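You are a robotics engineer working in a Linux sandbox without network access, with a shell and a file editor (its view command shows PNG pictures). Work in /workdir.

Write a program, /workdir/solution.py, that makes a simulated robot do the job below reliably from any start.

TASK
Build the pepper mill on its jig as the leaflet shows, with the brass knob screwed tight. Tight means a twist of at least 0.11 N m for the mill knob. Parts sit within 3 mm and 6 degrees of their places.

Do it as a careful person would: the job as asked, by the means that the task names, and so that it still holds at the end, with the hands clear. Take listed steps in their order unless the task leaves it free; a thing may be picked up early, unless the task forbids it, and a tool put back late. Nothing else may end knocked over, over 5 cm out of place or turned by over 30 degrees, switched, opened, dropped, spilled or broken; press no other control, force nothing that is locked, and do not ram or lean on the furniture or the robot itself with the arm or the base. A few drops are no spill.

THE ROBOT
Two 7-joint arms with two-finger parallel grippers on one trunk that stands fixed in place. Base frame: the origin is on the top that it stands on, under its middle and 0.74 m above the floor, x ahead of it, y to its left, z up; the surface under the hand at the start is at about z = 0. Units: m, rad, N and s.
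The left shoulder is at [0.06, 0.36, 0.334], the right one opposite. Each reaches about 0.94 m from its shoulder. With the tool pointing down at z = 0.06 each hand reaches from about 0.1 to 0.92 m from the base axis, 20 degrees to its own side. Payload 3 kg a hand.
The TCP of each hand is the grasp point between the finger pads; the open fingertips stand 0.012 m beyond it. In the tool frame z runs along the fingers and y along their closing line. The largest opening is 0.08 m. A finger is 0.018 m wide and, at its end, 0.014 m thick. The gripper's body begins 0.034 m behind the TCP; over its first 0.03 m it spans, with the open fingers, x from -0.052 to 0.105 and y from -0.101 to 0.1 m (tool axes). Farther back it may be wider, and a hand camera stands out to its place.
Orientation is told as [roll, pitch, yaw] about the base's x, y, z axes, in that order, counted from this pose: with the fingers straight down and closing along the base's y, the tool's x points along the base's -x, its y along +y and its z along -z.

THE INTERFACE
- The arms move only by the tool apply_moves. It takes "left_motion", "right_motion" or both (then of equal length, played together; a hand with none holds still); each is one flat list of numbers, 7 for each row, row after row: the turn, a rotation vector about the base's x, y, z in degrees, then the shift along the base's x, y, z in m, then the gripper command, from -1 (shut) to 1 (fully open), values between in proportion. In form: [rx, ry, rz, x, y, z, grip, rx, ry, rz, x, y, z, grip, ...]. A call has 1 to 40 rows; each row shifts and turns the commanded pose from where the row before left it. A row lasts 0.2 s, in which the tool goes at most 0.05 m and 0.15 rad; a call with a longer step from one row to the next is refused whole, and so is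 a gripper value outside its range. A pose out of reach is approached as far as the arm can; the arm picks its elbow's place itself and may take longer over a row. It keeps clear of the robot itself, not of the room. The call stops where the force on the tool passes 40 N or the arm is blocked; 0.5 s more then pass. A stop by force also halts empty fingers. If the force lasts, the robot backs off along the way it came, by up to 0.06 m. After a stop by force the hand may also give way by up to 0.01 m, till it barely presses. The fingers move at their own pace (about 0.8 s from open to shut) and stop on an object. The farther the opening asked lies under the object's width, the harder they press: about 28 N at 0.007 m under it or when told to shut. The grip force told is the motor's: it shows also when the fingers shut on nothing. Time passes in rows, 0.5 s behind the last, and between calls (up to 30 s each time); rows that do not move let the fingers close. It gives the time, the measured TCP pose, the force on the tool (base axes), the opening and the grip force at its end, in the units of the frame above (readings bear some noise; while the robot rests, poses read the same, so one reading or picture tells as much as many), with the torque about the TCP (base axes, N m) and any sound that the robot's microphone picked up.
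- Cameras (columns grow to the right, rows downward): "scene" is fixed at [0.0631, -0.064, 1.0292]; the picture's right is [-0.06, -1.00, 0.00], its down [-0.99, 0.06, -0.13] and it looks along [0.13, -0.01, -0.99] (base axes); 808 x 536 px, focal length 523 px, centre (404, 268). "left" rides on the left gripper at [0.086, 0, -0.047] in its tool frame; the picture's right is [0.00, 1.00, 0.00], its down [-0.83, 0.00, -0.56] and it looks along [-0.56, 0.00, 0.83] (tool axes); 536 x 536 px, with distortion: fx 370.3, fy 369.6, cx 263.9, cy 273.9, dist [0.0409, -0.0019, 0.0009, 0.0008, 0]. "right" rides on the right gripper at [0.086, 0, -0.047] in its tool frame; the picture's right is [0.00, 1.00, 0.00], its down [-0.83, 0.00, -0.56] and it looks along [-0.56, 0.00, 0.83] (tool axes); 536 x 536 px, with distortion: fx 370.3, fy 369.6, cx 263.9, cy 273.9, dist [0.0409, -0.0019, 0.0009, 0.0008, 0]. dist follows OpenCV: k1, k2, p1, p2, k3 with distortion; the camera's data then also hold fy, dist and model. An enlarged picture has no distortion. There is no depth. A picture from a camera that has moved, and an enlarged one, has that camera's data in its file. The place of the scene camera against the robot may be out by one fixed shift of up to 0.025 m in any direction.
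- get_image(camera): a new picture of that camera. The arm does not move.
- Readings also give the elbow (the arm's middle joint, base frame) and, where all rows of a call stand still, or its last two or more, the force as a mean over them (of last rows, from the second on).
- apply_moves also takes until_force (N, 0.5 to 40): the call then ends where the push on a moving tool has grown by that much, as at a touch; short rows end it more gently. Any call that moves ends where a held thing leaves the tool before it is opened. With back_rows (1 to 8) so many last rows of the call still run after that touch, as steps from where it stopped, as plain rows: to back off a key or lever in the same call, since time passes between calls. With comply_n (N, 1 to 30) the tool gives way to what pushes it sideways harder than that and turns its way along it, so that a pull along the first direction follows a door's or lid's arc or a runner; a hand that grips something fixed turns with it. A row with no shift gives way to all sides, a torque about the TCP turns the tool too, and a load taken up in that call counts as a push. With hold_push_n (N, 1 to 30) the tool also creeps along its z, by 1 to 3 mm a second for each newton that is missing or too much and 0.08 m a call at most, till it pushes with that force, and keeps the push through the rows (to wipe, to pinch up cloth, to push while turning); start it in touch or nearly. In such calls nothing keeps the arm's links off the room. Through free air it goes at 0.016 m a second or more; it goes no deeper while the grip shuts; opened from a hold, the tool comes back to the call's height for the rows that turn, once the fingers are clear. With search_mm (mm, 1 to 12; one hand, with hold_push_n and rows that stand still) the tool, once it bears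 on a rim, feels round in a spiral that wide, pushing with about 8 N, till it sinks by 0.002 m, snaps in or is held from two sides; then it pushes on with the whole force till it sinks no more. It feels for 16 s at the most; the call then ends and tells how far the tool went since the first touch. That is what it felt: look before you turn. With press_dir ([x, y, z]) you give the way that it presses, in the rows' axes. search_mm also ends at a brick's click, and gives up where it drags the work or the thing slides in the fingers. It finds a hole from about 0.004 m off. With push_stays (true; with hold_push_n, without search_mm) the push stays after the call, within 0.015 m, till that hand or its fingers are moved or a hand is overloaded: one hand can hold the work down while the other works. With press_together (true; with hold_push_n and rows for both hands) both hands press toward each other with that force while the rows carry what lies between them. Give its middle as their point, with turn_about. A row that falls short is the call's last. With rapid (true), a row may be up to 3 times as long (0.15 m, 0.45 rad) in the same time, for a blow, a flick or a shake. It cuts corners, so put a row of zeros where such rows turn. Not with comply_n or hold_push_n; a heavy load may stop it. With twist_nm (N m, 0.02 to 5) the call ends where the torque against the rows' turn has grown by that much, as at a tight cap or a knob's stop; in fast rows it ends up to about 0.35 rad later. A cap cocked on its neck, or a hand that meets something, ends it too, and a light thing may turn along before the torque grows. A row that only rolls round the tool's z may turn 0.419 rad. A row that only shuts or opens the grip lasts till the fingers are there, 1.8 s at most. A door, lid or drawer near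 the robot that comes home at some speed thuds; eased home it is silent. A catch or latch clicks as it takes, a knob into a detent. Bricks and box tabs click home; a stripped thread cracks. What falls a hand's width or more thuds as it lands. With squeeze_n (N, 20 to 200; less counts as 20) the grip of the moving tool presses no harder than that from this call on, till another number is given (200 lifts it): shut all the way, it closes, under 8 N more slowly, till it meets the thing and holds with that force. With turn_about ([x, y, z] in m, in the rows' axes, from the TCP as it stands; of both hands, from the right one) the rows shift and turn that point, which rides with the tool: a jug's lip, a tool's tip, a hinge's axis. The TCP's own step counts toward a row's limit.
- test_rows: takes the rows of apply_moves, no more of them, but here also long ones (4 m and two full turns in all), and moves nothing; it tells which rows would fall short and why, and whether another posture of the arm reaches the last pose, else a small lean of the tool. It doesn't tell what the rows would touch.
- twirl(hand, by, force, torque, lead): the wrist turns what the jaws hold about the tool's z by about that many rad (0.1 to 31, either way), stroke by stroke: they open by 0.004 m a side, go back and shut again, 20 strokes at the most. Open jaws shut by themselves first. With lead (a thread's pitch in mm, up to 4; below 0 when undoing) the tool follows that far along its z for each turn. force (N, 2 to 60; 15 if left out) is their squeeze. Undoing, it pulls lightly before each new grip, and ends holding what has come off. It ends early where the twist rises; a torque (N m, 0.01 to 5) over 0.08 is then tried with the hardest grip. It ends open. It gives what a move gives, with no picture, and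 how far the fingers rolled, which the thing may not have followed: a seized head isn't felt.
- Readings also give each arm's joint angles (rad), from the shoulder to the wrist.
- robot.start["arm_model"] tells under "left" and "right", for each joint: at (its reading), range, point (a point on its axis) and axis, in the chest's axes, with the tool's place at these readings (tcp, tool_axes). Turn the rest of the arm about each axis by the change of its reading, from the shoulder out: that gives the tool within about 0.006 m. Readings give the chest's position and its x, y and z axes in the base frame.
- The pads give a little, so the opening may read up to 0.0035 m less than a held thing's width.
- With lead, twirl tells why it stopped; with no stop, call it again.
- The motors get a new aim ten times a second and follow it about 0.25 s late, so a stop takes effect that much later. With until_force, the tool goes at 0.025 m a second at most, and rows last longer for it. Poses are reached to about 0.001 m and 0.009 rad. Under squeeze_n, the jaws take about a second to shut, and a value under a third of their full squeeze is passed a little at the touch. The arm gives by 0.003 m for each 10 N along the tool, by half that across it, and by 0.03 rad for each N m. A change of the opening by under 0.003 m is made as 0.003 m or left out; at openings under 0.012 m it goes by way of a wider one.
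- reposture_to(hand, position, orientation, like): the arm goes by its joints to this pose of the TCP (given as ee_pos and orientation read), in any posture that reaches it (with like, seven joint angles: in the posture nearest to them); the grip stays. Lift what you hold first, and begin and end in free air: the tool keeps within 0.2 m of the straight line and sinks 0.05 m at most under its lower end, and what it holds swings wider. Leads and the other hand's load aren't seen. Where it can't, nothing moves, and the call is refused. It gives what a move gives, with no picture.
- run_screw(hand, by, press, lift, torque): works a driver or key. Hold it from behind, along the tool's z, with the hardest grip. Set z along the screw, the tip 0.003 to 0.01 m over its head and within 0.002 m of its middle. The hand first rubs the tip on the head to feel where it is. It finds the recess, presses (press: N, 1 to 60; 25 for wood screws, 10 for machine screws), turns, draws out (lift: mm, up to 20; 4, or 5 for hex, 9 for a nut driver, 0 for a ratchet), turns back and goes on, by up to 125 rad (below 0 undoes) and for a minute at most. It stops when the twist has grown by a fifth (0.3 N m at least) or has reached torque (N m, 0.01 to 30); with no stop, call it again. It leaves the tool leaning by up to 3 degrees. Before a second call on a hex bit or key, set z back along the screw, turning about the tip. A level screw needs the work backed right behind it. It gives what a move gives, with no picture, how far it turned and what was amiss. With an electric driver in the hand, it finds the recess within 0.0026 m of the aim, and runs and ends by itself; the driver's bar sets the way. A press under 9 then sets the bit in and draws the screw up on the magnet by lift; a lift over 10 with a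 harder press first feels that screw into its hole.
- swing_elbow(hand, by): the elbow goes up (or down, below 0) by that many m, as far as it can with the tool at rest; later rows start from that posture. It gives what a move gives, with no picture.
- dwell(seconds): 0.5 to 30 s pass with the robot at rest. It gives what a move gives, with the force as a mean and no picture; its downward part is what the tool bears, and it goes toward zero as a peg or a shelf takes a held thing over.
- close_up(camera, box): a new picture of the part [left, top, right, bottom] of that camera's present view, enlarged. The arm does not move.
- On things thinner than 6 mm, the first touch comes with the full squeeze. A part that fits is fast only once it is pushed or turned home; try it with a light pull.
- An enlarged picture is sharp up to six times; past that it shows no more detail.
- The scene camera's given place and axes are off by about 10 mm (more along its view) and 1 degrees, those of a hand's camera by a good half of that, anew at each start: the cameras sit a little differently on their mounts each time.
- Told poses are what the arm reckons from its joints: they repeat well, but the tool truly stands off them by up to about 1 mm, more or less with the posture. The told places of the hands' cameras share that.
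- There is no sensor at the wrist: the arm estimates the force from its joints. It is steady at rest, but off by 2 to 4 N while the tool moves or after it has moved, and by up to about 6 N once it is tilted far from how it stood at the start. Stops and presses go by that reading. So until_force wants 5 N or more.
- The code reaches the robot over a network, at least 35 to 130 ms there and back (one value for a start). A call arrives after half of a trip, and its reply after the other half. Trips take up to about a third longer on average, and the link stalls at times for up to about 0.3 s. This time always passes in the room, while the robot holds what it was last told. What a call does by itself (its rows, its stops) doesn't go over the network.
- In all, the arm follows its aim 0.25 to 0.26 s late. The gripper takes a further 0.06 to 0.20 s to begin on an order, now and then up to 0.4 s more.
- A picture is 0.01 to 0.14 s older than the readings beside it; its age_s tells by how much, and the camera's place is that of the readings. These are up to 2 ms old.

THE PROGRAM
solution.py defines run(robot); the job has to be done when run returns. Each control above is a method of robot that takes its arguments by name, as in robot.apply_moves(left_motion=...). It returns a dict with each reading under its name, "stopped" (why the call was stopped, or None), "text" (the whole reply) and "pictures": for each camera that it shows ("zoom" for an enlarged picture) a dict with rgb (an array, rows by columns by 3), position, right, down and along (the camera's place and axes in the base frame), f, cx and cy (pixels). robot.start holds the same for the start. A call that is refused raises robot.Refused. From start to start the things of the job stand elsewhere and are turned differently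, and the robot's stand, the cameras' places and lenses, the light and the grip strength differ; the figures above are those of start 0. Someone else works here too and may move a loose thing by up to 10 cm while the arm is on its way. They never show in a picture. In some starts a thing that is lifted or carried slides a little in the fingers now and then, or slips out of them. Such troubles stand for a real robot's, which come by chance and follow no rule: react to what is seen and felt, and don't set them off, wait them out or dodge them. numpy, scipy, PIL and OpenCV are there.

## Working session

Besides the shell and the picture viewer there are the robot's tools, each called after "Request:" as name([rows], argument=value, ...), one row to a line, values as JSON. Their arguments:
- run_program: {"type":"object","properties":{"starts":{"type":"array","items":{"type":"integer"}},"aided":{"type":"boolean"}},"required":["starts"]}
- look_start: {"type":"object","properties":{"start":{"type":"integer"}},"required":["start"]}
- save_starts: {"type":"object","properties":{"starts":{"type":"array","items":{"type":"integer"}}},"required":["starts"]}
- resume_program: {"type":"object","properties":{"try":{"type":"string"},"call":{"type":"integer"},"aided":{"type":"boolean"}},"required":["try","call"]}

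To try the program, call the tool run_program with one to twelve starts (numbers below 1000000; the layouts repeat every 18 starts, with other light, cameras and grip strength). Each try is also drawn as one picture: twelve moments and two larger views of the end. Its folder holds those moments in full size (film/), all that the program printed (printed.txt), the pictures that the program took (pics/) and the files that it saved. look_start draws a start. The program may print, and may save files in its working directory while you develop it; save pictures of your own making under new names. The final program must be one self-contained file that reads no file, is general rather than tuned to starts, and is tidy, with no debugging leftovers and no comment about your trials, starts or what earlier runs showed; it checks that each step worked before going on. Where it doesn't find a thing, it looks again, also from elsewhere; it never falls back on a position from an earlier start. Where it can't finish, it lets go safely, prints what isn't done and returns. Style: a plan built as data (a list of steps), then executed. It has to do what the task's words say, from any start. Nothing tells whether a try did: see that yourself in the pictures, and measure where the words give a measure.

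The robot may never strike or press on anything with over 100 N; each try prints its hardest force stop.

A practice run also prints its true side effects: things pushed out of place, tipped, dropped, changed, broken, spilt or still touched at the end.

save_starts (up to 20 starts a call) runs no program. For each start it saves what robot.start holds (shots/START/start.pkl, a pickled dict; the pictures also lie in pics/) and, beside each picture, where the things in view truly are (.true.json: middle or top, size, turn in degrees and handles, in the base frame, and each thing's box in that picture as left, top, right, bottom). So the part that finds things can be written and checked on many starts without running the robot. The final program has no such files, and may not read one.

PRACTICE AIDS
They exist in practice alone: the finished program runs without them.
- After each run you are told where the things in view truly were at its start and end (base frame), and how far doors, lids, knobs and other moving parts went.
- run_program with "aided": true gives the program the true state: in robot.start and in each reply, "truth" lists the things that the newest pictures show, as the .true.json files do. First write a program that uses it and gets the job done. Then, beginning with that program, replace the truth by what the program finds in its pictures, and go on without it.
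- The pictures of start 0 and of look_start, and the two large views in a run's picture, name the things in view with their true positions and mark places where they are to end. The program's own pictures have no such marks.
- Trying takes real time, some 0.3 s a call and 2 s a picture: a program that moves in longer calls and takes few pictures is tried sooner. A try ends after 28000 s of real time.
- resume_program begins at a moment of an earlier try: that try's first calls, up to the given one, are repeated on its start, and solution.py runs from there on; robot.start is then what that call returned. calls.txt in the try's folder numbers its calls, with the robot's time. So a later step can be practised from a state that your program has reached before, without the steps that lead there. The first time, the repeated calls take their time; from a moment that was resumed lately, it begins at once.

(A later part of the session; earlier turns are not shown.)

```bash
cd /workdir && cat src/30_view.py src/40_kin.py
```

```text
# ---------------------------------------------------------------- pictures

def camera_pose(picture):
    axes = np.array([picture["right"], picture["down"], picture["along"]]).T
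    return Pose(np.array(picture["position"]), nearest_rotation(axes))


def sample(image, pixels):
    pixels = np.ascontiguousarray(pixels, np.float32)
    return cv2.remap(image, pixels, None, cv2.INTER_LINEAR, borderMode=cv2.BORDER_CONSTANT)


class View:
    """A picture without distortion from a camera that rides on a tool."""
    DIRECTIONS = 12

    def __init__(self, picture, tool, mount):
        self.rgb, self.tool, self.camera = picture["rgb"], tool, tool @ mount
        self.f, self.centre = picture["f"], np.array([picture["cx"], picture["cy"]])
        self.size = np.array(self.rgb.shape[1::-1])

    def project(self, points, camera=None):
        local = (camera or self.camera).into(points)
        return self.centre + self.f * local[..., :2] / np.maximum(local[..., 2:], 0.005)

    def on_level(self, pixels, height):
        rays = np.concatenate([(pixels - self.centre) / self.f, np.ones_like(pixels[..., :1])], -1)
        rays = rays @ self.camera.R.T
        return self.camera.p + rays * (height - self.camera.p[2]) / np.minimum(rays[..., 2:], -0.05)

    def shows(self, pixels):
        return ((pixels > 2) & (pixels < self.size - 3)).all(-1)

    def scale(self, point):
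        """Pixels to the metre at a point."""
        return self.f / max(self.camera.into(point)[2], 0.005)

    def cover(self, points):
        """The mask of the hull of some points."""
        mask = np.zeros(self.rgb.shape[:2], np.uint8)
        pixels = np.clip(self.project(points.reshape(-1, 3)), -9999, 9999)
        return cv2.fillConvexPoly(mask, cv2.convexHull(pixels.round().astype(np.int32)), 1) > 0

    @cached_property
    def slopes(self):
        """The gradients of the three colours along x and y, in units of the grain."""
        smooth = cv2.GaussianBlur(np.sqrt(self.rgb.astype(np.float32) + 4), (0, 0), 1.3)
        along = [cv2.Sobel(smooth, cv2.CV_32F, dx, 1 - dx) for dx in (1, 0)]
        grain = max(np.median(np.hypot(norm(along[0]), norm(along[1]))), 0.1)
        return [slope / grain for slope in along]

    @staticmethod
    def edginess(slope_x, slope_y, normal):
        """How steep a picture is along a normal, and how clear an edge that is, from 0 to 1."""
        square = ((slope_x * normal[..., :1] + slope_y * normal[..., 1:]) ** 2).sum(-1)
        whole = (slope_x ** 2 + slope_y ** 2).sum(-1) + 1e-6
        return np.sqrt(square), square / (square + 12) * (square / whole) ** 3

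    @cached_property
    def edge_maps(self):
        angles = np.arange(self.DIRECTIONS) * np.pi / self.DIRECTIONS
        normals = np.c_[np.cos(angles), np.sin(angles)].astype(np.float32)
        return np.dstack([self.edginess(*self.slopes, normal)[1] for normal in normals])

    def outline(self, shape, pose, hiders=(), count=320):
        """Points of a shape that should lie on edges of the picture, and the edges' normals."""
        eye = pose.into(self.camera.p)
        facing = np.einsum("nfa,na->nf", shape.faces, eye - shape.edges.mean(1)) > 0
        edges = shape.edges[(facing[:, 0] != facing[:, 1]) | (shape.sharp & facing.any(1))]
        ends = self.project(pose.out(edges))
        run = ends[:, 1] - ends[:, 0]
        length = np.cumsum(norm(run) * self.shows(ends).any(1) + 1e-9)
        along = (np.arange(count) + 0.5) / count * length[-1]
        index = np.searchsorted(length, along)
        left = (length[index] - along) / (norm(run[index]) + 1e-9)
        points = edges[index, 1] + left[:, None] * (edges[index, 0] - edges[index, 1])
        placed = pose.out(points)
        steps = np.r_[0.0006, 0.0012, np.arange(0.002, 0.07, 0.0015), np.arange(0.07, 0.17, 0.004)]
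        rays = placed[:, None] + unit(self.camera.p - placed)[:, None] * steps[:, None]
        seen = self.shows(self.project(placed)) & (placed[:, 2] > -0.002)
        for hider, place in [(shape, pose), *hiders]:
            seen &= ~hider.contains(place.into(rays)).any(1)
        return points[seen], unit(run[index][seen] @ [[0, -1], [1, 0]])

    def edges_near(self, pixels, normals, reach):
        """The clearest edge near each pixel along its normal, and how clear it is."""
        offsets = np.arange(-reach - 1, reach + 1.01, 0.5)
        line = pixels[:, None] + offsets[:, None] * normals[:, None]
        steep, clear = self.edginess(*(sample(s, line) for s in self.slopes), normals[:, None])
        before, here, after = steep[:, :-2], steep[:, 1:-1], steep[:, 2:]
        merit = ((here >= before) & (here > after)) * clear[:, 1:-1]
        best = (merit * here ** 0.25 * np.exp(-0.5 * (offsets[1:-1] / reach) ** 2)).argmax(1)
        at = np.arange(len(pixels)), best
        bend = np.minimum(before[at] - 2 * here[at] + after[at], -1e-6)
        offset = offsets[1:-1][best] + 0.25 * np.clip((before[at] - after[at]) / bend, -2, 2)
        return pixels + offset[:, None] * normals, merit[at]


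# ------------------------------------------------------- fitting the shapes

def freedom(shift=(0, 0, 0), rotation=(0, 0, 0), axes=np.eye(3)):
    """The ways in which a pose may be off, one in each row, at their full length."""
    rows = np.diag(np.r_[shift, rotation]) @ np.kron(np.eye(2), axes.T)
    return rows[norm(rows) > 0]


@dataclass
class Match:
    """Points of a shape, and the edges in a view that belong to them."""
    view: View
    points: np.ndarray
    normals: np.ndarray
    pixels: np.ndarray
    weights: np.ndarray

    @classmethod
    def of(cls, view, shape, pose, hiders, reach):
        points, normals = view.outline(shape, pose, hiders)
        if len(points) < 12:
            return cls(view, points, normals, np.zeros_like(normals), np.zeros(len(points)))
        return cls(view, points, normals, *view.edges_near(view.project(pose.out(points)), normals, reach))

    def misses(self, pose, camera=None):
        return ((self.view.project(pose.out(self.points), camera) - self.pixels) * self.normals).sum(1)


def search(view, shape, pose, free, hiders, keep):
    """The poses within the freedom whose outlines lie best on edges, from ever finer grids."""
    points, normals = view.outline(shape, pose, hiders, count=200)
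    if len(points) < 12:
        return []
    placed = pose.out(points)
    pivot, pixels = placed.mean(0), view.project(placed)
    nudged = np.array([view.project(pose.changed(0.01 * way, pivot).out(points)) for way in free])
    travel = 100 * np.percentile(norm(nudged - pixels), 80, axis=1)
    spacing = 2.5
    while np.prod(2 * np.ceil(travel / spacing) + 1) > 7000:
        spacing *= 1.1
    steps = np.ceil(travel / spacing)
    shares = np.stack(np.meshgrid(*(np.arange(-n, n + 1) / n for n in steps)), -1).reshape(-1, len(free))
    changes = shares @ free
    moved = view.project((placed - pivot) @ np.swapaxes(turn(changes[:, 3:]), 1, 2)
                         + (pivot + changes[:, :3])[:, None])
    direction = np.round(heading(normals) / np.pi * view.DIRECTIONS).astype(int) % view.DIRECTIONS
    maps = cv2.dilate(view.edge_maps, np.ones((2 * int(spacing / 2) + 1,) * 2, np.uint8))
    x, y = np.moveaxis(np.clip(moved.round().astype(int), 0, view.size - 1), -1, 0)
    shown = view.shows(moved)
    merit = (maps[y, x, direction] * shown).sum(1) / np.maximum(shown.sum(1), 0.7 * len(points))
    merit -= 0.02 * norm(shares)
    found = []
    for _ in range(keep):
        best = merit.argmax()
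        near = pose.changed(changes[best], pivot)
        finer = spacing > 4 and steps.max() > 2
        found += search(view, shape, near, free * np.minimum(1.3 / steps, 1)[:, None], hiders, 1) if finer else [near]
        merit[norm(moved - moved[best]).mean(1) < 1.5 * spacing] = -1
    return found


def refine(view, shape, pose, free, hiders=()):
    """Draws a pose onto the edges; gives it and the share of its outline that edges bear out."""
    start, pivot = pose, pose.out(shape.height / 2 * UP)
    snug = max(1.5, 0.0003 * view.scale(pivot))
    shares = np.zeros(len(free))
    for reach in (snug + 2.5, snug, snug):
        match = Match.of(view, shape, pose, hiders, reach)

        def misses(trial):
            return np.r_[match.misses(start.changed(trial @ free, pivot)) * match.weights * 3 / reach, trial]

        shares = least_squares(misses, shares, loss="cauchy", max_nfev=10).x
        pose = start.changed(shares @ free, pivot)
    borne = match.weights * np.exp(-(match.misses(pose) / snug) ** 2)
    return pose, borne.sum() / max(len(borne), 60)


def locate(view, shape, guesses, free, hiders=(), keep=4):
    """The best fit of a shape within the freedom around some guesses, and its support."""
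    fits = [refine(view, shape, pose, free, hiders)
            for guess in guesses for pose in search(view, shape, guess, free, hiders, keep)]
    return max(fits, key=lambda fit: fit[1], default=(guesses[0], 0.0))


# ------------------------------------------------- the robot and its room

# Balls that cover the arm: link, place from the shoulder with all joints at
# zero, radius.
ARM_BALLS = np.array([
    (0, 0.0, 0.0, -0.27, 0.08), (0, -0.07, 0.0, -0.27, 0.09), (0, 0.0, 0.0, -0.17, 0.065),
    (1, 0.0, 0.0, -0.08, 0.075), (1, 0.0, 0.06, 0.0, 0.07), (1, 0.0, -0.06, 0.0, 0.07),
    (2, 0.0, 0.0, 0.1, 0.07), (3, 0.0, 0.0, 0.19, 0.062), (3, 0.02, 0.0, 0.26, 0.065),
    (3, 0.0825, 0.05, 0.316, 0.06), (3, 0.0825, -0.05, 0.316, 0.06),
    (4, 0.03, 0.0, 0.38, 0.068), (5, 0.0, 0.0, 0.45, 0.06), (5, 0.0, -0.025, 0.52, 0.058),
    (5, 0.0, -0.075, 0.575, 0.042), (5, 0.0, -0.088, 0.635, 0.042), (5, 0.0, -0.08, 0.7, 0.058),
    (6, 0.0, 0.0, 0.7, 0.058), (6, -0.045, 0.0, 0.7, 0.054), (6, -0.088, 0.0, 0.665, 0.05),
    (6, -0.088, 0.0, 0.725, 0.05)])
TRUNK_BALLS, FOREARM_FROM = slice(0, 7), 14

# Balls that cover the wrist, the gripper's body and its camera, in tool axes.
HAND_BALLS = np.array(
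    [(0.0, 0.0, -0.14, 0.052), (-0.012, -0.064, -0.13, 0.028), (0.0, 0.085, -0.11, 0.02),
     (0.093, 0.0, -0.068, 0.025), (0.065, 0.0, -0.086, 0.008), (0.045, 0.0, -0.094, 0.008)]
    + [(0.0, y, -0.08, 0.026) for y in np.linspace(-0.08, 0.08, 7)]
    + [(x, y, -0.047, 0.011) for x in (-0.01, 0.01) for y in np.linspace(-0.093, 0.093, 13)]
    + [(-0.044, y, z, 0.009) for y in (-0.011, 0.011) for z in (-0.056, -0.079)])

POLE = [(-0.01, 0.0, 0.035, 1.1), (0.0, 0.0, 0.06, 0.115), (0.04, 0.0, 0.045, 0.115)]
LEAFLET_HALF_WIDTH, LEAFLET_HEIGHT, LEAFLET_RUN, LEAFLET_DEPTH = 0.21, 0.265, 0.135, 0.2


def finger_balls(gap):
    """Balls that cover the fingers at an opening, in tool axes."""
    return np.array([(x, side * (gap / 2 + y), z, r) for side in (-1, 1) for x, y, z, r in
                     ((-0.003, 0.007, 0.001, 0.008), (0.003, 0.007, 0.001, 0.008),
                      (0.0, 0.012, -0.012, 0.011), (0.0, 0.02, -0.028, 0.012))])


@dataclass
class Room:
    """What a moving arm has to keep clear of."""
    posts: list            # x, y, radius and top of upright cylinders
    blocks: list           # pose, half lengths and top of boxes on the table
    leaflet: Pose          # the middle of its front edge, with x to its back
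    other_arm: np.ndarray  # balls

    def distance(self, points):
        posts = np.array(self.posts)
        across = norm(points[..., None, :2] - posts[:, :2]) - posts[:, 2]
        nearest = self.outside(across, points[..., 2:] - posts[:, 3]).min(-1)
        for pose, half, top in self.blocks:
            beside = np.abs(pose.into(points)[..., :2]) - half
            across = self.outside(beside[..., 0], beside[..., 1])
            nearest = np.minimum(nearest, self.outside(across, points[..., 2] - top))
        x, y, z = np.moveaxis(self.leaflet.into(points), -1, 0)
        front = (z * LEAFLET_RUN - x * LEAFLET_HEIGHT) / np.hypot(LEAFLET_RUN, LEAFLET_HEIGHT)
        section = np.maximum(np.maximum(front, x - LEAFLET_DEPTH), z - LEAFLET_HEIGHT)
        return np.minimum(nearest, self.outside(section, np.abs(y) - LEAFLET_HALF_WIDTH) - 0.006)

    @staticmethod
    def outside(a, b):
        return np.hypot(np.maximum(a, 0), np.maximum(b, 0)) + np.minimum(np.maximum(a, b), 0)


class Chain:
    """Kinematics of one arm; q holds one posture in each row."""

    def __init__(self, model, chest):
        self.low, self.high = np.array(model["range"]).T + [[0.01], [-0.01]]
        self.points = chest.out(np.array(model["point"]))
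        self.axes = unit(np.array(model["axis"]) @ chest.R.T)
        self.tool = chest @ Pose(np.array(model["tcp"]), np.array(model["tool_axes"]).T)
        links = self.links(-np.array([model["at"]]))
        p, R = self.tcp(links)
        self.points, self.axes = (v[0] for v in self.joints(links))
        self.tool = Pose(p[0], nearest_rotation(R[0]))
        self.shoulder = self.points[0]

    def links(self, q):
        """How each link is turned and shifted from where it is at zero."""
        R, p = np.tile(np.eye(3), (len(q), 8, 1, 1)), np.zeros((len(q), 8, 3))
        for j, (point, axis) in enumerate(zip(self.points, self.axes)):
            k = np.cross(np.eye(3), axis)
            angle = q[:, j, None, None]
            R[:, j + 1] = R[:, j] @ (np.eye(3) + np.sin(angle) * k + (1 - np.cos(angle)) * (k @ k))
            p[:, j + 1] = p[:, j] + (R[:, j] - R[:, j + 1]) @ point
        return R, p

    def joints(self, links):
        R, p = links[0][:, :7], links[1][:, :7]
        return np.einsum("njab,jb->nja", R, self.points) + p, np.einsum("njab,jb->nja", R, self.axes)

    def tcp(self, links):
        return links[0][:, 7] @ self.tool.p + links[1][:, 7], links[0][:, 7] @ self.tool.R

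    def pose(self, q):
        p, R = self.tcp(self.links(q[None]))
        return Pose(p[0], R[0])

    def balls(self, q, carried):
        """Centres and radii of the arm's balls, then of those in tool axes."""
        links = self.links(q)
        link = ARM_BALLS[:, 0].astype(int)
        arm = np.einsum("nsab,sb->nsa", links[0][:, link], ARM_BALLS[:, 1:4] + self.shoulder)
        p, R = self.tcp(links)
        hand = carried[:, :3] @ np.swapaxes(R, 1, 2) + p[:, None]
        return np.hstack([arm + links[1][:, link], hand]), np.r_[ARM_BALLS[:, 4], carried[:, 3]]

    def step(self, q, p, R, centring=0.0):
        """The smallest change of the joints toward a pose, and what was missing before it."""
        links = self.links(q)
        at, axes_now = self.tcp(links)
        points, axes = self.joints(links)
        error = np.hstack([p - at, turn_between(axes_now, R)])
        jacobian = np.swapaxes(np.dstack([np.cross(axes, at[:, None] - points), axes]), 1, 2)
        place = (2 * q - self.low - self.high) / (self.high - self.low)
        drift = -centring * place ** 5
        free = np.ones_like(q)
        for _ in range(2):
            j = jacobian * free[:, None]
            rest = error[..., None] - j @ drift[..., None]
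            solved = np.linalg.solve(j @ np.swapaxes(j, 1, 2) + 1e-4 * np.eye(6), rest)
            change = (np.swapaxes(j, 1, 2) @ solved)[..., 0] + drift * free
            free = free * ~((np.abs(place) > 0.999) & (change * place > 0))
        change *= np.minimum(1, 0.35 / np.maximum(np.abs(change).max(1, keepdims=True), 1e-9))
        return np.clip(q + change, self.low, self.high), norm(error[:, :3]) + 0.1 * norm(error[:, 3:])

    def postures(self, p, R):
        """Postures that reach the poses, and for each the index of its pose."""
        sign = np.sign(self.axes[0, 2])
        seeds = np.array([(sign * swing, bend, -sign * 1.15 * swing, 2.3, sign * wrist, 1.0, 0.0)
                          for swing, bend, wrist in ((0, 0.2, 0), (1, 0.7, 0.8), (-1, 0.7, -0.8),
                                                     (1.3, -0.9, -1.5), (-1.3, -0.9, 1.5))])
        index = np.repeat(np.arange(len(p)), 2 * len(seeds))
        q = np.tile(np.repeat(seeds, 2, axis=0), (len(p), 1))
        p, R = p[index], R[index]
        q[:, 0] += sign * heading(p - self.shoulder)
        roll = turn_between(self.tcp(self.links(q))[1], R)
        q[:, 6] = np.einsum("na,na->n", roll, self.joints(self.links(q))[1][:, 6])
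        q[1::2, 6] -= np.sign(q[1::2, 6]) * 2 * np.pi
        usable = (q[:, 6] > self.low[6] - 1) & (q[:, 6] < self.high[6] + 1)
        q, p, R, index = np.clip(q, self.low, self.high)[usable], p[usable], R[usable], index[usable]
        for centring in [0.15] * 24 + [0.0] * 5:
            q, missing = self.step(q, p, R, centring)
        return q[missing < 5e-4], index[missing < 5e-4]

    def strain(self, q):
        """Grows as a posture nears the joints' ends, stretches out or drops its elbow."""
        room = np.minimum(q - self.low, self.high - q)
        elbow = self.joints(self.links(q))[0][:, 3]
        return ((np.maximum(1 - room / [0.4, 0.4, 0.4, 0.2, 0.4, 0.3, 0.4], 0) ** 2).sum(1)
                + 2 * np.maximum(1.1 - q[:, 3], 0) + 4 * np.maximum(0.56 - elbow[:, 2], 0))

    def clearance(self, q, room, carried):
        """The least room around the arm and what it carries, less a margin for the arm."""
        centres, radii = self.balls(q, np.vstack([HAND_BALLS, carried]))
        arm, fixed = len(ARM_BALLS), len(ARM_BALLS) + len(HAND_BALLS)
        gaps = room.distance(centres) - radii
        gaps[:, :fixed] = np.minimum(gaps[:, :fixed], centres[:, :fixed, 2] - radii[:fixed])
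        gaps[:, :arm + 3] -= 0.008
        least = gaps[:, TRUNK_BALLS.stop:].min(1)
        for balls, reach, first, margin in (
                (centres[:, TRUNK_BALLS], radii[TRUNK_BALLS], FOREARM_FROM, 0.005),
                (room.other_arm[None, :, :3], room.other_arm[:, 3], TRUNK_BALLS.stop, 0.025)):
            near = centres[:, first:]
            squares = ((near ** 2).sum(2)[..., None] + (balls ** 2).sum(2)[:, None]
                       - 2 * near @ np.swapaxes(balls, 1, 2))
            apart = np.sqrt(np.maximum(squares, 0)) - reach - radii[first:, None]
            least = np.minimum(least, apart.min((1, 2)) - margin)
        return least

    def follow(self, q, legs, room, carried):
        """Simulates straight legs (p, R) from each posture.

        Gives the last postures, the least clearance (negative where a leg is
        out of reach) and the greatest strain on the way.
        """
        least, strain = np.full(len(q), np.inf), self.strain(q)
        for p, R in legs:
            p0, R0 = self.tcp(self.links(q))
            shift, rotvec = p - p0, turn_between(R0, R)
            count = int(max(norm(shift).max() / 0.025, norm(rotvec).max() / 0.15)) + 1
            for share in np.arange(1, count + 1) / count:
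                before = q
                for _ in range(3):
                    q, missing = self.step(q, p0 + share * shift, turn(share * rotvec) @ R0)
                lost = (missing > 0.001) | (np.abs(q - before).max(1) > 0.45)
                least = np.minimum(least, np.where(lost, -1.0, self.clearance(q, room, carried)))
                strain = np.maximum(strain, self.strain(q))
        return q, least, strain
```

```bash
cd /workdir && cat src/45_route.py src/50_arm.py
```

```text
# ------------------------------------------------------------------ routes

HOVER, TOP_HEIGHT, STAND_BACK = 0.065, 0.44, 0.05


class Ways:
    """Candidate ways for one arm; each of its arrays has a row for every way."""

    def __init__(self, **arrays):
        self.__dict__.update(arrays)

    def __len__(self):
        return len(self.price)

    def __getitem__(self, rows):
        return Ways(**{name: array[rows] for name, array in vars(self).items()})

    def fanned(self, name, options):
        """Every way once with each of the options."""
        ways = self[np.repeat(np.arange(len(self)), len(options))]
        setattr(ways, name, np.array(options)[np.tile(np.arange(len(options)), len(self))])
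        return ways

    def driven(self, chain, legs, room, carried, keep=40):
        """The best of the ways that can go on along the legs."""
        ways = self[:]
        ways.q, least, strain = chain.follow(self.q, legs, room, carried)
        ways.strain, ways.least = np.maximum(self.strain, strain), np.minimum(self.least, least)
        order = np.argsort(ways.cost)
        order = order[ways.least[order] > 0][:keep]
        if not len(order):
            raise Trouble("there is no free way")
        return ways[order]

    @property
    def cost(self):
        return self.price + self.strain + 2 * np.maximum(1 - self.least / 0.02, 0) ** 2


def at_height(points, height):
    points = np.array(points, float)
    points[..., 2] = height
    return points


def stood_back(points, yaw):
    """Where the TCP has to be for its camera to see a point past the held part."""
    return points + STAND_BACK * about_z(yaw)[..., 0]


def plan_route(chain, ways, opening, room, goal_room, carry_height):
    """Picks the best way to take a thing and to bring it to its goal.

    The ways tell the grasp (point, yaw, lean), the goal (end, end_lean), how
    high the TCP is over the thing's bottom (lift) and the turns that it may
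    make on the way. The arm comes in from above by way of a point "via".
    """
    fingers = finger_balls(opening)
    q, index = chain.postures(ways.point, tool_axes(ways.yaw, ways.lean))
    ways = ways[index]
    ways.q, ways.strain, ways.least = q, np.zeros(len(q)), np.ones(len(q))
    if not len(q):
        raise Trouble("it is out of reach")
    ways = ways.driven(chain, [(ways.point + HOVER * UP, tool_axes(ways.yaw, ways.lean))], room, fingers)

    outward = at_height(ways.point[0] - chain.shoulder, 0)
    onward = at_height(ways.end[0] - ways.point[0], 0)
    ways = ways.fanned("via", [0 * UP, unit(outward) * np.clip(0.38 - norm(outward), -0.1, 0.25),
                               unit(onward) * min(0.15, norm(onward))])
    ways.price = ways.price + norm(ways.via)
    ways.via = at_height(ways.point + ways.via, carry_height + ways.lift)
    load = np.vstack([fingers, [0, 0, 0, opening / 2]])
    ways = ways.driven(chain, [(ways.via, tool_axes(ways.yaw, ways.lean))], room, load)
    ways.via_q = ways.q
    ways = ways.driven(chain, [(at_height(ways.via, TOP_HEIGHT), tool_axes(ways.yaw, ways.lean))],
                       room, fingers, keep=24)
    ways.top_q, ways.q = ways.q, ways.via_q

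    ways = ways.fanned("end_yaw", np.arange(12))
    ways.end_yaw = ways.yaw + ways.turns[np.arange(len(ways)), ways.end_yaw % ways.turns.shape[1]]
    ways = ways[np.arange(len(ways)) % 12 < ways.turns.shape[1]]
    ways.price = ways.price + 0.1 * np.abs(wrap(ways.end_yaw - ways.yaw))
    over = at_height(ways.end, carry_height + ways.lift)
    axes = tool_axes(ways.end_yaw, ways.end_lean)
    ways = ways.driven(chain, [(stood_back(over, ways.end_yaw), axes)], goal_room, load, keep=24)
    axes = tool_axes(ways.end_yaw, ways.end_lean)
    legs = [(at_height(ways.end, carry_height + ways.lift), axes), (ways.end, axes),
            (at_height(ways.end, TOP_HEIGHT), axes)]
    return ways.driven(chain, legs, goal_room, fingers)[0]


# ----------------------------------------------------------------- the arm

OPEN = 0.08


class Dropped(Trouble):
    """The held part has left the fingers."""


class Arm:
    """One arm with its gripper and its camera."""

    def __init__(self, robot, side):
        start = robot.start
        self.robot, self.side, self.outward = robot, side, 1 if side == "left" else -1
        chest = Pose(np.array(start["chest position"]), nearest_rotation(np.array(start["chest axes"]).T))
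        self.chain = Chain(start["arm_model"][side], chest)
        self.read(start)
        self.lens = start["pictures"][side]
        self.mount = self.told_mount = self.pose.inverse() @ camera_pose(self.lens)
        self.opening, self.holding, self.way_out = OPEN, None, []

    def read(self, reply):
        axes = Rotation.from_euler("xyz", reply[f"{self.side}_orientation"]).as_matrix()
        self.pose = Pose(np.array(reply[f"{self.side}_ee_pos"]), axes @ FINGERS_DOWN)
        self.q = np.array(reply[f"{self.side}_joint angles"])
        self.gap = reply[f"{self.side}_finger_gap"]
        self.force = np.array(reply[f"{self.side}_wrist_force"])
        return reply

    def play(self, rows, **options):
        """Plays rows of turn and shift; tells whether they ran to their end."""
        grip = 2 * self.opening / OPEN - 1
        for first in range(0, len(rows), 40):
            motion = [float(v) for row in rows[first:first + 40]
                      for v in (*np.degrees(row[:3]), *row[3:], grip)]
            reply = self.read(self.robot.apply_moves(**{f"{self.side}_motion": motion}, **options))
            if self.holding and ("left the tool" in (reply["stopped"] or "") or self.gap < 0.003):
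                part, self.holding = self.holding, None
                raise Dropped(f"the {part.name} slipped out of the fingers")
            if reply["stopped"]:
                return False
        return True

    def rows_to(self, goal, pace):
        step = np.r_[turn_between(self.pose.R, goal.R), goal.p - self.pose.p]
        count = int(max(norm(step[3:]) / pace, norm(step[:3]) / min(0.14, 10 * pace))) + 1
        return [step / count] * count + [np.zeros(6)]

    def is_at(self, goal):
        return norm(goal.p - self.pose.p) < 0.003 and norm(turn_between(self.pose.R, goal.R)) < 0.03

    def move(self, goal, pace=0.04):
        """Goes straight to a pose through free air."""
        for _ in range(2):
            if not self.play(self.rows_to(goal, pace)):
                raise Trouble(f"the {self.side} arm was stopped on its way")
            if self.is_at(goal):
                return
        raise Trouble(f"the {self.side} arm fell short")

    def feel(self, goal, pace=0.004, force=7):
        """Goes slowly toward a pose; tells whether it got there without a touch."""
        return self.play(self.rows_to(goal, pace), until_force=force)

    def set_opening(self, opening):
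        self.opening = opening
        self.play([np.zeros(6)] * 2)

    def reposture(self, q):
        pose = self.chain.pose(q)
        angles = Rotation.from_matrix(pose.R @ FINGERS_DOWN).as_euler("xyz")
        try:
            reply = self.robot.reposture_to(hand=self.side, position=pose.p.tolist(),
                                            orientation=angles.tolist(), like=q.tolist())
        except self.robot.Refused as refusal:
            raise Trouble(f"the {self.side} arm can't change its posture: {refusal}") from refusal
        if self.read(reply)["stopped"]:
            raise Trouble(f"the {self.side} arm was stopped while changing its posture")

    def station(self, point, yaw, lean):
        """Goes by its joints to an easy posture at a pose high over the table."""
        q, _ = self.chain.postures(np.array([point]), tool_axes(yaw, lean)[None])
        q = q[np.argmin(self.chain.strain(q) + 0.1 * np.abs(q[:, 2]))]
        if np.abs(q - self.q).max() > 0.15:
            self.reposture(q)

    def park(self):
        self.station([0.33, 0.55 * self.outward, 0.55], 0.5 * self.outward, 0.0)

    def withdraw(self):
        while self.way_out:
            self.move(self.way_out.pop(0))

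    def balls(self):
        centres, radii = self.chain.balls(self.q[None], HAND_BALLS[:13])
        return np.c_[centres[0], radii]

    def look(self, point=None, reach=0.0):
        """The camera's whole view, or an enlarged one of what is near a point."""
        height, width = self.lens["rgb"].shape[:2]
        box = [0, 0, width, height]
        if point is not None:
            x, y, depth = (self.pose @ self.mount).into(point)
            half = np.clip(self.lens["f"] * reach / max(depth, 0.02), height / 12, height / 2)
            middle = [self.lens["cx"], self.lens["cy"]] + self.lens["f"] * np.array([x, y]) / max(depth, 0.02)
            middle = np.clip(middle, half, [width - half, height - half])
            box = [int(round(v)) for v in (*(middle - half), *(middle + half))]
        picture = self.robot.close_up(camera=self.side, box=box)["pictures"]["zoom"]
        return View(picture, camera_pose(picture) @ self.told_mount.inverse(), self.mount)
```

```bash
cd /workdir && cat dev/m1.py dev/spy.py dev/data.py dev/t_cal.py; ls runs runs/010_start1 | head -40
```

```text
def tpose(t, part):
    return Pose(np.array([*t['centre'][:2], t['foot_top_z'][0]]), about_z(np.radians(t['yaw'])))
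def run(robot):
    r = Spy(robot); A = {h: Arm(r, h) for h in ('left', 'right')}
    A['left'].other, A['right'].other = A['right'], A['left']
    for a in A.values(): a.move(Pose(at_height(a.pose.p, 0.42), a.pose.R))
    for a in A.values(): a.park()
    for a in A.values(): a.station([.34, .25 * a.outward, .52], 0., np.radians(25))
    for a in A.values():
        a.look(tag='survey')
        for p in PARTS:
            if p.name in r.truth and (r.truth[p.name]['centre'][1] * a.outward > -0.02): a.look(np.array(r.truth[p.name]['centre']), .045 if p is not SHAFT else .09, tag='far ' + p.name)
    T = r.truth
    L = T['mill leaflet']; R = about_z(np.radians(L['yaw'] + 90)); leaf = Pose(np.array([*L['centre'][:2], 0]) - R[:, 0] * .0965, R)
    sh = np.array(T['shaft' if 'shaft' in T else 'mill shaft']['centre']); jig = np.array([sh[0] - .08, sh[1] - .29, 0])
    for a in A.values(): a.look(jig + .03 * UP, .07, tag='far jig')
    for a in A.values(): a.park()
    for a in A.values():
        base = heading(jig - a.chain.shoulder) * .5
        a.station(at_height(jig, .44), base, 0.)
        for dy, lean, dist in ((0, 0, .3), (-1.2, 0, .19), (-.6, LEAN, .19), (.6, LEAN, .19), (1.2, 0, .19)):
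            Rt = tool_axes(base + dy, lean); cam = Rt @ a.mount.R
            goal = Pose(jig + .03 * UP - dist * cam[:, 2] - Rt @ a.mount.p, Rt)
            room = Room(POLE + [(*sh[:2], .01, .17)], [], leaf, a.other.balls())
            q, least, strain = a.chain.follow(a.q[None], [(goal.p[None], goal.R[None])], room, finger_balls(.08))
            print(a.side, 'cal', dy, lean, least, strain)
            if least[0] > .01: a.move(goal); a.look(jig + .03 * UP, .03, tag='cal')
        a.move(Pose(at_height(a.pose.p, .44), a.pose.R)); a.park()
    left = {p: tpose(T[p.name], p) for p in PARTS if p.name in T}
    for p in PARTS:
        pl = left.pop(p); print('==', p.name, f't={r.t:.0f} call {r.n}')
        for attempt in range(2):
            posts = POLE + [(*v.p[:2], k.radius, k.height) for k, v in left.items()]
            blocks = [(Pose(jig), np.array([.056, .056]), .012), (Pose(at_height(sh, 0)), np.array([.019, .036]), .021)]
            rows = [(k, lean, h, y) for k, (lean, h) in enumerate(p.grips) for y in (pl.yaw + np.arange(4) * QUARTER if p is SHAFT else np.arange(24) * np.pi / 12)]
            k, lean, h, y = np.array(rows).T
            turns = (-pl.yaw + np.arange(4) * QUARTER) if p.keyed else np.arange(12) * np.pi / 6
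            endz = np.maximum(p.seat + h, TIP_HEIGHT - np.where(lean > 0, .09, .03)) if p is not SHAFT else p.seat + h
            W = Ways(price=k * 1.5, point=pl.p + h[:, None] * UP, yaw=y, lean=lean, end=at_height(np.tile(jig, (len(k), 1)), endz), end_lean=lean, lift=h, turns=np.tile(turns, (len(k), 1)))
            out = []; opening = min(.08, 2 * p.radius + .014); carry = .08 if p is SHAFT else .19
            stack = [(*jig[:2], .02, .03)] + ([] if p is SHAFT else [(*jig[:2], .005, .177), (*jig[:2], .03, p.seat)])
            for a in A.values():
                try: out.append((plan_route(a.chain, W, opening, Room(posts + stack, blocks, leaf, a.other.balls()), Room(posts, blocks, leaf, a.other.balls()), carry), a))
                except Trouble: pass
            w, a = min(out, key=lambda o: o[0].cost)
            print(a.side, f'cost {w.cost:.2f} lean {np.degrees(w.lean):.0f} yaw {np.degrees(wrap(w.yaw)):.0f}->{np.degrees(wrap(w.end_yaw)):.0f} least {w.least:.3f}')
            a.other.park(); a.reposture(w.top_q); R = tool_axes(w.yaw, w.lean)
            a.look(tag='top ' + p.name)
            a.move(Pose(w.via, R)); a.move(Pose(w.point + HOVER * UP, R))
            a.look(tag='hoverfull ' + p.name)
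            now = tpose(r.truth[p.name], p)
            if norm(now.p - pl.p) < .004 and p.name in r.fresh: break
            print('MOVED', pl.p, now.p); a.move(Pose(w.via, R)); a.move(Pose(at_height(w.via, TOP_HEIGHT), R)); a.look(tag='moved'); pl = tpose(r.truth[p.name], p)
        a.look(pl.p + p.height / 2 * UP, max(p.radius, p.height / 2) * 1.5, tag='hover ' + p.name)
        a.set_opening(opening)
        ok = a.feel(Pose(w.point, R)); a.set_opening(0.); a.holding = p
        print('gripped', ok, a.gap, a.pose.p - w.point)
        a.move(Pose(w.point + HOVER * UP, R)); a.move(Pose(w.via, R))
        R = tool_axes(w.end_yaw, w.end_lean); over = at_height(w.end, carry + w.lift)
        a.move(Pose(stood_back(over, w.end_yaw), R))
        c = a.pose.p + (p.height / 2 - w.lift) * UP
        a.look(c if p is not SHAFT else a.pose.p - .128 * UP, max(p.radius, p.height / 2) * 1.4 if p is not SHAFT else .02, tag='held ' + p.name)
        t = r.truth[p.name]; off = np.array(t['centre']) - c; print('held off', off, t['tilt'], t['yaw'], p.name in r.fresh)
        a.look(tag='lookfull ' + p.name)
        if p is SHAFT: a.look(jig + .03 * UP, .03, tag='socket')
        else: a.look(jig + .17 * UP, .012, tag='tip ' + p.name); print('shaft', r.truth['mill shaft'])
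        off[2] = 0; off *= norm(off) > .0013
        entry = .03 if p is SHAFT else TIP_HEIGHT
        a.move(Pose(over - off, R)); a.move(Pose(at_height(w.end, entry + .005 + w.lift) - off, R))
        ok = a.feel(Pose(w.end - off - .002 * UP * (w.end[2] < p.seat + w.lift + 1e-6), R), pace=.003)
        print('lowered', ok, 'bottom z', a.pose.p[2] - w.lift, 'seat', p.seat, 'force', a.force, 'xy', a.pose.p[:2] - jig[:2] + off[:2])
        if p is KNOB:
            a.holding = None
            for k in range(6):
                z = a.pose.p[2]; rep = a.read(r.twirl(hand=a.side, by=31, force=15, torque=0.16, lead=0.8)); print('twirl', a.pose.p[2] - z, a.pose.p[2] - w.lift, a.gap)
                if 'twist' in rep['text'] and a.pose.p[2] - z > -.002: break
        a.holding = None; a.set_opening(OPEN)
        a.move(Pose(at_height(a.pose.p, over[2] + .02), a.pose.R), pace=.02)
        for k, back in enumerate((0., .06)):
            if k: a.move(Pose(stood_back(a.pose.p, w.end_yaw), a.pose.R))
            a.look(jig + (p.seat + p.height / 2) * UP, max(p.radius, p.height / 2) * 1.5, tag=f'seat{k} ' + p.name)
        t = r.truth[p.name]; print('seat', np.array(t['centre'][:2]) - jig[:2], t['foot_top_z'], t['tilt'], t['yaw'], p.name in r.fresh)
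        a.move(Pose(at_height(a.pose.p, TOP_HEIGHT), a.pose.R))
    for a in A.values(): a.park()


import pickle, time
from PIL import Image
np.set_printoptions(precision=4, suppress=True, linewidth=200)
class Spy:
    """dev: keeps the truth, logs stops and sounds"""
    def __init__(s, robot):
        s._r, s.start, s.Refused, s.truth, s.t, s.n, s.fresh = robot, robot.start, robot.Refused, {}, 0, 0, {}
        s._note('start', robot.start)
    def _note(s, name, r):
        s.t = r.get('t', s.t)
        if 'truth' in r and r.get('pictures'):
            T = r['truth']; T = T if isinstance(T, list) else T['things']
            s.fresh = {t['name']: t for t in T}; s.truth.update(s.fresh)
        if r.get('stopped'): print(f'   [{s.n}] STOP', r['stopped'], r.get('left_wrist_force'), r.get('right_wrist_force'))
        if r.get('heard'): print(f'   [{s.n}] HEARD', r['heard'])
        if name in ('twirl', 'run_screw'): print(f'   [{s.n}]', [l for l in r['text'].split('\n') if l.split('_')[0] not in ('left', 'right') and 'chest' not in l])
        s.last = r
        return r
    def __getattr__(s, name):
        def call(**k):
            s.n += 1
            return s._note(name, getattr(s._r, name)(**k))
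        return call
_look = Arm.look
def look(self, point=None, reach=0.0, tag=None):
    v = _look(self, point, reach); r = self.robot
    name = f'v{r.n:04d}_{tag or getattr(r, "tag", "")}'.replace(' ', '-')
    Image.fromarray(v.rgb).save(name + '.png', compress_level=1)
    m = self.mount
    pickle.dump(dict(side=self.side, f=v.f, cx=v.centre[0], cy=v.centre[1], tool=(v.tool.p, v.tool.R), mount=(m.p, m.R), told=(self.told_mount.p, self.told_mount.R),
                     truth=r.fresh, gap=self.gap, q=self.q, point=point, reach=reach, ee=(self.pose.p, self.pose.R), other=self.other.q if hasattr(self, 'other') else None), open(name + '.pkl', 'wb'))
    return v
Arm.look = look
import glob,pickle,os,sys,time
sys.path.insert(0,'/workdir/dev')
from full import *
from PIL import Image
np.set_printoptions(precision=3,suppress=True,linewidth=200)
def files(run,pat): return sorted(f[:-4] for f in glob.glob(f'/workdir/runs/{run}/v*_{pat}.pkl'))
def load(f,mounts=None):
    d=pickle.load(open(f+'.pkl','rb')); pic=dict(rgb=np.array(Image.open(f+'.png')),f=d['f'],cx=d['cx'],cy=d['cy'])
    v=View(pic,Pose(*d['tool']),mounts[d['side']] if mounts else Pose(*d['mount'])); v.d=d; v.name=os.path.basename(f); return v
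def draw(v,shape,pose,hiders=(),label='',im=None):
    im=v.rgb.copy() if im is None else im
    snug=max(1.5,.00035*v.scale(pose.p)); m=Match.of(v,shape,pose,hiders,snug)
    for p,w,e in zip(v.project(pose.out(m.points)),m.weights,m.misses(pose)):
        cv2.circle(im,tuple(int(x*16) for x in p),22,(0,255,0) if w*np.exp(-(e/snug)**2)>.3 else (255,0,0),-1,cv2.LINE_AA,4)
    cv2.putText(im,v.name[:24]+' '+label,(4,20),0,.6,(255,255,0),1,cv2.LINE_AA); return im
def show(ims,cols,size=380,out='/tmp/m.png'):
    ims=[cv2.resize(i,(size,size),interpolation=cv2.INTER_AREA) for i in ims]; ims+=[ims[0]*0]*(-len(ims)%cols)
    Image.fromarray(np.vstack([np.hstack(ims[i:i+cols]) for i in range(0,len(ims),cols)])).save(out)
def tpose(t): return Pose(np.array([*t['centre'][:2],t['foot_top_z'][0]]),about_z(np.radians(t['yaw'])))
BY={p.name.replace(' ','-'):p for p in PARTS}
def mounts(run): return {k:Pose(*v) for k,v in pickle.load(open(f'/workdir/runs/{run}/cal.pk','rb')).items()}
from data import *
def bundle(matches,jig,mount,told):
    def unpack(x): return told@Pose(x[:3],turn(x[3:6])), Pose(jig.p+x[6:9],about_z(x[9])@jig.R)
    def misses(x):
        m,j=unpack(x)
        out=[k.misses(j,k.view.tool@m)*k.weights/k.view.scale(j.p)/.0003/np.sqrt(len(k.weights))*2 for k in matches]
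        return np.concatenate(out+[x[:3]/.01,x[3:6]/.015,[j.p[2]/.001]])
    return unpack(least_squares(misses,np.zeros(10),loss='soft_l1',x_scale='jac').x)
def calib(run,ims=None):
    out={}
    for side in('left','right'):
        vs=[v for v in map(load,files(run,'far-jig')+files(run,'cal')) if v.d['side']==side]
        told=Pose(*vs[0].d['told']); jig=Pose(at_height(vs[0].d['point'],0)); ms=[]
        for v in vs:
            t0=time.time(); p,s=locate(v,JIG.shape,[jig],freedom((.025,.025,.022),(0,0,.05))); ms.append(Match.of(v,JIG.shape,p,(),3))
            if ims is not None: print(v.name,p.p*1000,round(s,2),round(time.time()-t0,1))
        for it in range(3):
            mount,jig=bundle(ms,jig,told,told)
            for v in vs: v.camera=v.tool@mount
            fits=[locate(v,JIG.shape,[jig],freedom((.002,.002,.003),(0,0,.02)),keep=1) for v in vs]
            ms=[Match.of(v,JIG.shape,p,(),3) for v,(p,s) in zip(vs,fits)]
        print(run,side,'mount',(mount.p-told.p)*1000,np.degrees(turn_between(told.R,mount.R)),'jig',jig.p*1000,np.degrees(jig.yaw).round(2),'max res',np.abs([(p.p-jig.p)*1000 for p,s in fits[1:]]).max(0),'sup',np.array([s for p,s in fits]))
        if ims is not None: ims+=[draw(v,JIG.shape,p) for v,(p,s) in zip(vs,fits)]
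        out[side]=mount; out['jig '+side]=jig
    pickle.dump({k:(v.p,v.R) for k,v in out.items()},open(f'/workdir/runs/{run}/cal.pk','wb'))
if __name__=='__main__':
    ims=[]; calib(sys.argv[1],ims); show(ims[:8],4,480)
    for r in sys.argv[2:]: calib(r)
runs:
002_start14
003_start14
004_start11
004_start5
005_start14
006_start14
007_start14
008_start10
009_start1
009_start11
009_start3
010_start1
010_start11
010_start3

runs/010_start1:
cal.pk
calls.txt
film
film.png
pics
printed.txt
solution.py
v0007_survey.pkl
v0007_survey.png
v0008_far-mill-shaft.pkl
v0008_far-mill-shaft.png
v0009_far-grinding-cone.pkl
v0009_far-grinding-cone.png
v0010_far-spring.pkl
v0010_far-spring.png
v0011_far-mill-body.pkl
v0011_far-mill-body.png
v0012_far-drive-plate.pkl
v0012_far-drive-plate.png
v0013_survey.pkl
v0013_survey.png
v0014_far-grinding-ring.pkl
v0014_far-grinding-ring.png
```

```bash
cd /workdir && ls runs/010_start1/*.png | xargs -n1 basename | tr '\n' ' '; cat runs/010_start1/printed.txt | head -120; ls shots/0 shots/0/pics
```

```text
film.png v0007_survey.png v0008_far-mill-shaft.png v0009_far-grinding-cone.png v0010_far-spring.png v0011_far-mill-body.png v0012_far-drive-plate.png v0013_survey.png v0014_far-grinding-ring.png v0015_far-guide-bush.png v0016_far-mill-foot.png v0017_far-mill-head.png v0018_far-mill-knob.png v0019_far-jig.png v0020_far-jig.png v0025_cal.png v0027_cal.png v0029_cal.png v0031_cal.png v0033_cal.png v0038_cal.png v0040_cal.png v0042_cal.png v0044_cal.png v0046_cal.png v0050_top-mill-shaft.png v0053_hoverfull-mill-shaft.png v0054_hover-mill-shaft.png v0061_held-mill-shaft.png v0062_lookfull-mill-shaft.png v0063_socket.png v0069_seat0-mill-shaft.png v0071_seat1-mill-shaft.png v0074_top-grinding-cone.png v0077_hoverfull-grinding-cone.png v0078_hover-grinding-cone.png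 v0085_held-grinding-cone.png v0086_lookfull-grinding-cone.png v0087_tip-grinding-cone.png v0093_seat0-grinding-cone.png v0095_seat1-grinding-cone.png v0098_top-grinding-ring.png v0101_hoverfull-grinding-ring.png v0102_hover-grinding-ring.png v0109_held-grinding-ring.png v0110_lookfull-grinding-ring.png v0111_tip-grinding-ring.png v0117_seat0-grinding-ring.png v0119_seat1-grinding-ring.png v0122_top-spring.png v0125_hoverfull-spring.png v0126_hover-spring.png v0133_held-spring.png v0134_lookfull-spring.png v0135_tip-spring.png v0141_seat0-spring.png v0143_seat1-spring.png v0146_top-guide-bush.png v0149_hoverfull-guide-bush.png v0150_hover-guide-bush.png v0157_held-guide-bush.png v0158_lookfull-guide-bush.png v0159_tip-guide-bush.png v0165_seat0-guide-bush.png v0167_seat1-guide-bush.png v0170_top-mill-foot.png v0173_hoverfull-mill-foot.png v0174_hover-mill-foot.png v0181_held-mill-foot.png v0182_lookfull-mill-foot.png v0183_tip-mill-foot.png v0190_seat0-mill-foot.png v0192_seat1-mill-foot.png v0195_top-mill-body.png v0198_hoverfull-mill-body.png v0199_hover-mill-body.png v0206_held-mill-body.png v0207_lookfull-mill-body.png v0208_tip-mill-body.png v0214_seat0-mill-body.png v0216_seat1-mill-body.png v0219_top-mill-head.png v0222_hoverfull-mill-head.png v0223_hover-mill-head.png v0230_held-mill-head.png v0231_lookfull-mill-head.png v0232_tip-mill-head.png v0238_seat0-mill-head.png v0240_seat1-mill-head.png v0243_top-drive-plate.png v0246_hoverfull-drive-plate.png v0247_hover-drive-plate.png v0254_held-drive-plate.png v0255_lookfull-drive-plate.png v0256_tip-drive-plate.png v0262_seat0-drive-plate.png v0264_seat1-drive-plate.png v0267_top-mill-knob.png v0270_hoverfull-mill-knob.png v0271_hover-mill-knob.png v0278_held-mill-knob.png v0279_lookfull-mill-knob.png v0280_tip-mill-knob.png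 v0289_seat0-mill-knob.png v0291_seat1-mill-knob.png left cal 0 0 [0.1517] [0.]
left cal -1.2 0 [0.1274] [0.]
left cal -0.6 0.7330382858376184 [0.0832] [0.0226]
left cal 0.6 0.7330382858376184 [0.026] [0.0207]
left cal 1.2 0 [0.0613] [0.]
right cal 0 0 [0.0749] [0.]
right cal -1.2 0 [0.0776] [0.03]
right cal -0.6 0.7330382858376184 [0.0259] [0.0273]
right cal 0.6 0.7330382858376184 [0.0276] [0.1294]
right cal 1.2 0 [0.0879] [0.1295]
== mill shaft t=60 call 48
left cost 0.01 lean 0 yaw -90->-90 least 0.061
gripped True 0.006 [ 0.     -0.0002 -0.0001]
held off [ 0.0005  0.0007 -0.    ] 0 -90.0 True
lowered True bottom z 0.015600000000000003 seat 0.016 force [-0.7  1.1  5.6] xy [0.0007 0.0001]
seat [ 0. -0.] [0.016, 0.177] 0 -90.0 True
== grinding cone t=91 call 72
left cost 0.63 lean 42 yaw -75->-65 least 0.015
   [80] STOP stopped in row 18 (left hand): the force on the tool changed by as much as was asked; the commanded pose now lies on the row's line, as far along as the tool got [1.4, 2.5, 2.8] [2.5, 1.1, 0.6]
gripped False 0.0227 [ 0.     -0.0008  0.0007]
held off [-0.0004  0.0002 -0.0008] 0 -91.0 True
shaft {'name': 'mill shaft', 'centre': [0.34, 0.02, 0.096], 'size': [0.014, 0.014, 0.161], 'yaw': -90.0, 'tilt': 0, 'foot_top_z': [0.016, 0.177]}
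lowered True bottom z 0.0749 seat 0.03 force [3.3 2.5 1.6] xy [ 0.0005 -0.001 ]
seat [ 0. -0.] [0.03, 0.048] 0 -91.0 True
== grinding ring t=130 call 96
left cost 0.71 lean 42 yaw 60->60 least 0.012
gripped True 0.0372 [-0.0005  0.      0.0001]
held off [0.0009 0.0002 0.0003] 0 39.0 True
shaft {'name': 'mill shaft', 'centre': [0.34, 0.02, 0.096], 'size': [0.014, 0.014, 0.161], 'yaw': -90.0, 'tilt': 0, 'foot_top_z': [0.016, 0.177]}
lowered True bottom z 0.0706 seat 0.03 force [ 0.5 -0.9  2.5] xy [-0.0001 -0.0006]
seat [ 0.    -0.001] [0.03, 0.048] 0 42.0 True
== spring t=168 call 120
left cost 0.00 lean 42 yaw -30->-30 least 0.023
gripped True 0.0123 [ 0.0001 -0.0007  0.0006]
held off [-0.0008 -0.0003 -0.0001] 0 85.0 True
shaft {'name': 'mill shaft', 'centre': [0.34, 0.02, 0.096], 'size': [0.014, 0.014, 0.161], 'yaw': -91.0, 'tilt': 0, 'foot_top_z': [0.016, 0.177]}
lowered True bottom z 0.07100000000000001 seat 0.048 force [3.  1.8 3. ] xy [ 0.0005 -0.0002]
seat [ 0. -0.] [0.048, 0.062] 0 85.0 True
== guide bush t=205 call 144
left cost 0.35 lean 42 yaw 165->165 least 0.036
gripped True 0.0244 [ 0.0002 -0.0004  0.0009]
held off [-0.0005 -0.0007 -0.0008] 0 -44.0 True
shaft {'name': 'mill shaft', 'centre': [0.34, 0.02, 0.096], 'size': [0.014, 0.014, 0.161], 'yaw': -91.0, 'tilt': 0, 'foot_top_z': [0.016, 0.177]}
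lowered True bottom z 0.0713 seat 0.062 force [-1.8  0.3  3.5] xy [ 0.0007 -0.0007]
seat [ 0.001 -0.001] [0.062, 0.071] 0 -44.0 True
== mill foot t=244 call 168
left cost 0.00 lean 42 yaw -30->-30 least 0.032
gripped True 0.0504 [ 0.0009 -0.0008  0.0024]
held off [-0.0009 -0.0001 -0.0018] 0 -50.0 True
shaft {'name': 'mill shaft', 'centre': [0.34, 0.02, 0.096], 'size': [0.014, 0.014, 0.161], 'yaw': -91.0, 'tilt': 0, 'foot_top_z': [0.016, 0.177]}
lowered True bottom z 0.0426 seat 0.012 force [1.9 0.9 2. ] xy [0.0004 0.0001]
seat [ 0. -0.] [0.012, 0.072] 0 -50.0 True
== mill body t=285 call 193
left cost 0.00 lean 42 yaw -90->-90 least 0.023
   [201] STOP stopped in row 18 (left hand): the force on the tool changed by as much as was asked; the commanded pose now lies on the row's line, as far along as the tool got [1.4, 1.5, 2.0] [1.0, -1.8, 1.6]
gripped False 0.0429 [ 0.0002 -0.0011  0.0023]
held off [-0.0004  0.0011 -0.0019] 0 67.0 True
shaft {'name': 'mill shaft', 'centre': [0.34, 0.02, 0.096], 'size': [0.014, 0.014, 0.161], 'yaw': -90.0, 'tilt': 0, 'foot_top_z': [0.016, 0.177]}
   [211] STOP stopped in row 40 (left hand): the force on the tool changed by as much as was asked; the commanded pose now lies on the row's line, as far along as the tool got [0.4, 1.9, 4.6] [1.1, -2.6, 0.6]
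lowered False bottom z 0.0663 seat 0.064 force [0.4 1.9 4.6] xy [0.0002 0.0001]
seat [0.    0.001] [0.064, 0.124] 0 67.0 True
== mill head t=322 call 217
left cost 0.02 lean 0 yaw -45->-45 least 0.021
gripped True 0.0532 [0.     0.0002 0.0014]
held off [ 0.0003 -0.0001 -0.0012] 0 178.0 True
shaft {'name': 'mill shaft', 'centre': [0.34, 0.02, 0.096], 'size': [0.014, 0.014, 0.161], 'yaw': -90.0, 'tilt': 0, 'foot_top_z': [0.016, 0.177]}
   [235] STOP stopped in row 24 (left hand): the force on the tool changed by as much as was asked; the commanded pose now lies on the row's line, as far along as the tool got [-0.4, 0.5, 2.1] [1.4, -1.9, -0.1]
lowered False bottom z 0.1182 seat 0.117 force [-0.4  0.5  2.1] xy [-0.0003 -0.0003]
seat [ 0. -0.] [0.117, 0.156] 0 178.0 True
== drive plate t=355 call 241
left cost 0.19 lean 0 yaw -75->-45 least 0.015
gripped True 0.029 [0.0001 0.0003 0.0013]
held off [-0.0008 -0.0001 -0.0013] 1 -1.0 True
shaft {'name': 'mill shaft', 'centre': [0.34, 0.02, 0.096], 'size': [0.014, 0.014, 0.161], 'yaw': -90.0, 'tilt': 0, 'foot_top_z': [0.016, 0.177]}
   [259] STOP stopped in row 11 (left hand): the force on the tool changed by as much as was asked; the commanded pose now lies on the row's line, as far along as the tool got [-0.1, 0.2, 2.6] [1.1, -0.7, 0.5]
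lowered False bottom z 0.1566 seat 0.155 force [-0.1  0.2  2.6] xy [ 0.0007 -0.0006]
seat [ 0. -0.] [0.156, 0.164] 0 0.0 True
== mill knob t=383 call 265
left cost 0.69 lean 0 yaw -45->-45 least 0.031
gripped True 0.0212 [-0.0002 -0.0003 -0.0005]
held off [-0.0011  0.0002 -0.0001] 1 -83.0 True
shaft {'name': 'mill shaft', 'centre': [0.34, 0.02, 0.096], 'size': [0.014, 0.014, 0.161], 'yaw': -90.0, 'tilt': 0, 'foot_top_z': [0.016, 0.177]}
   [283] STOP stopped in row 6 (left hand): the force on the tool changed by as much as was asked; the commanded pose now lies on the row's line, as far along as the tool got [0.7, -1.2, 3.7] [2.0, -0.7, -0.3]
lowered False bottom z 0.1689 seat 0.1635 force [ 0.7 -1.2  3.7] xy [ 0.0009 -0.0001]
   [284] ['t: 466.1', 'head pan, tilt: [-0.082, 1.162]', 'fingers rolled: 19.024', 'strokes: 7']
twirl -0.0022999999999999965 0.1666 0.0345
   [285] ['t: 525.7', 'head pan, tilt: [-0.082, 1.162]', 'fingers rolled: 15.708', 'strokes: 6']
twirl -0.003700000000000009 0.1629 0.0343
   [286] STOP the twist at the wrist rose to the torque asked for [-1.2, 0.2, 1.0] [2.0, -0.8, -0.4]
   [286] ['t: 550.3', 'head pan, tilt: [-0.082, 1.162]', 'fingers rolled: 2.496', 'strokes: 3', 'stopped: the twist at the wrist rose to the torque asked for']
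twirl -0.00020000000000000573 0.16269999999999998 0.0345
seat [0.    0.001] [0.164, 0.185] 0 -76.0 True
shots/0:
pics
start.pkl

shots/0/pics:
000_left.json
000_left.png
000_left.true.json
000_right.json
000_right.png
000_right.true.json
000_scene.json
000_scene.png
000_scene.true.json
```

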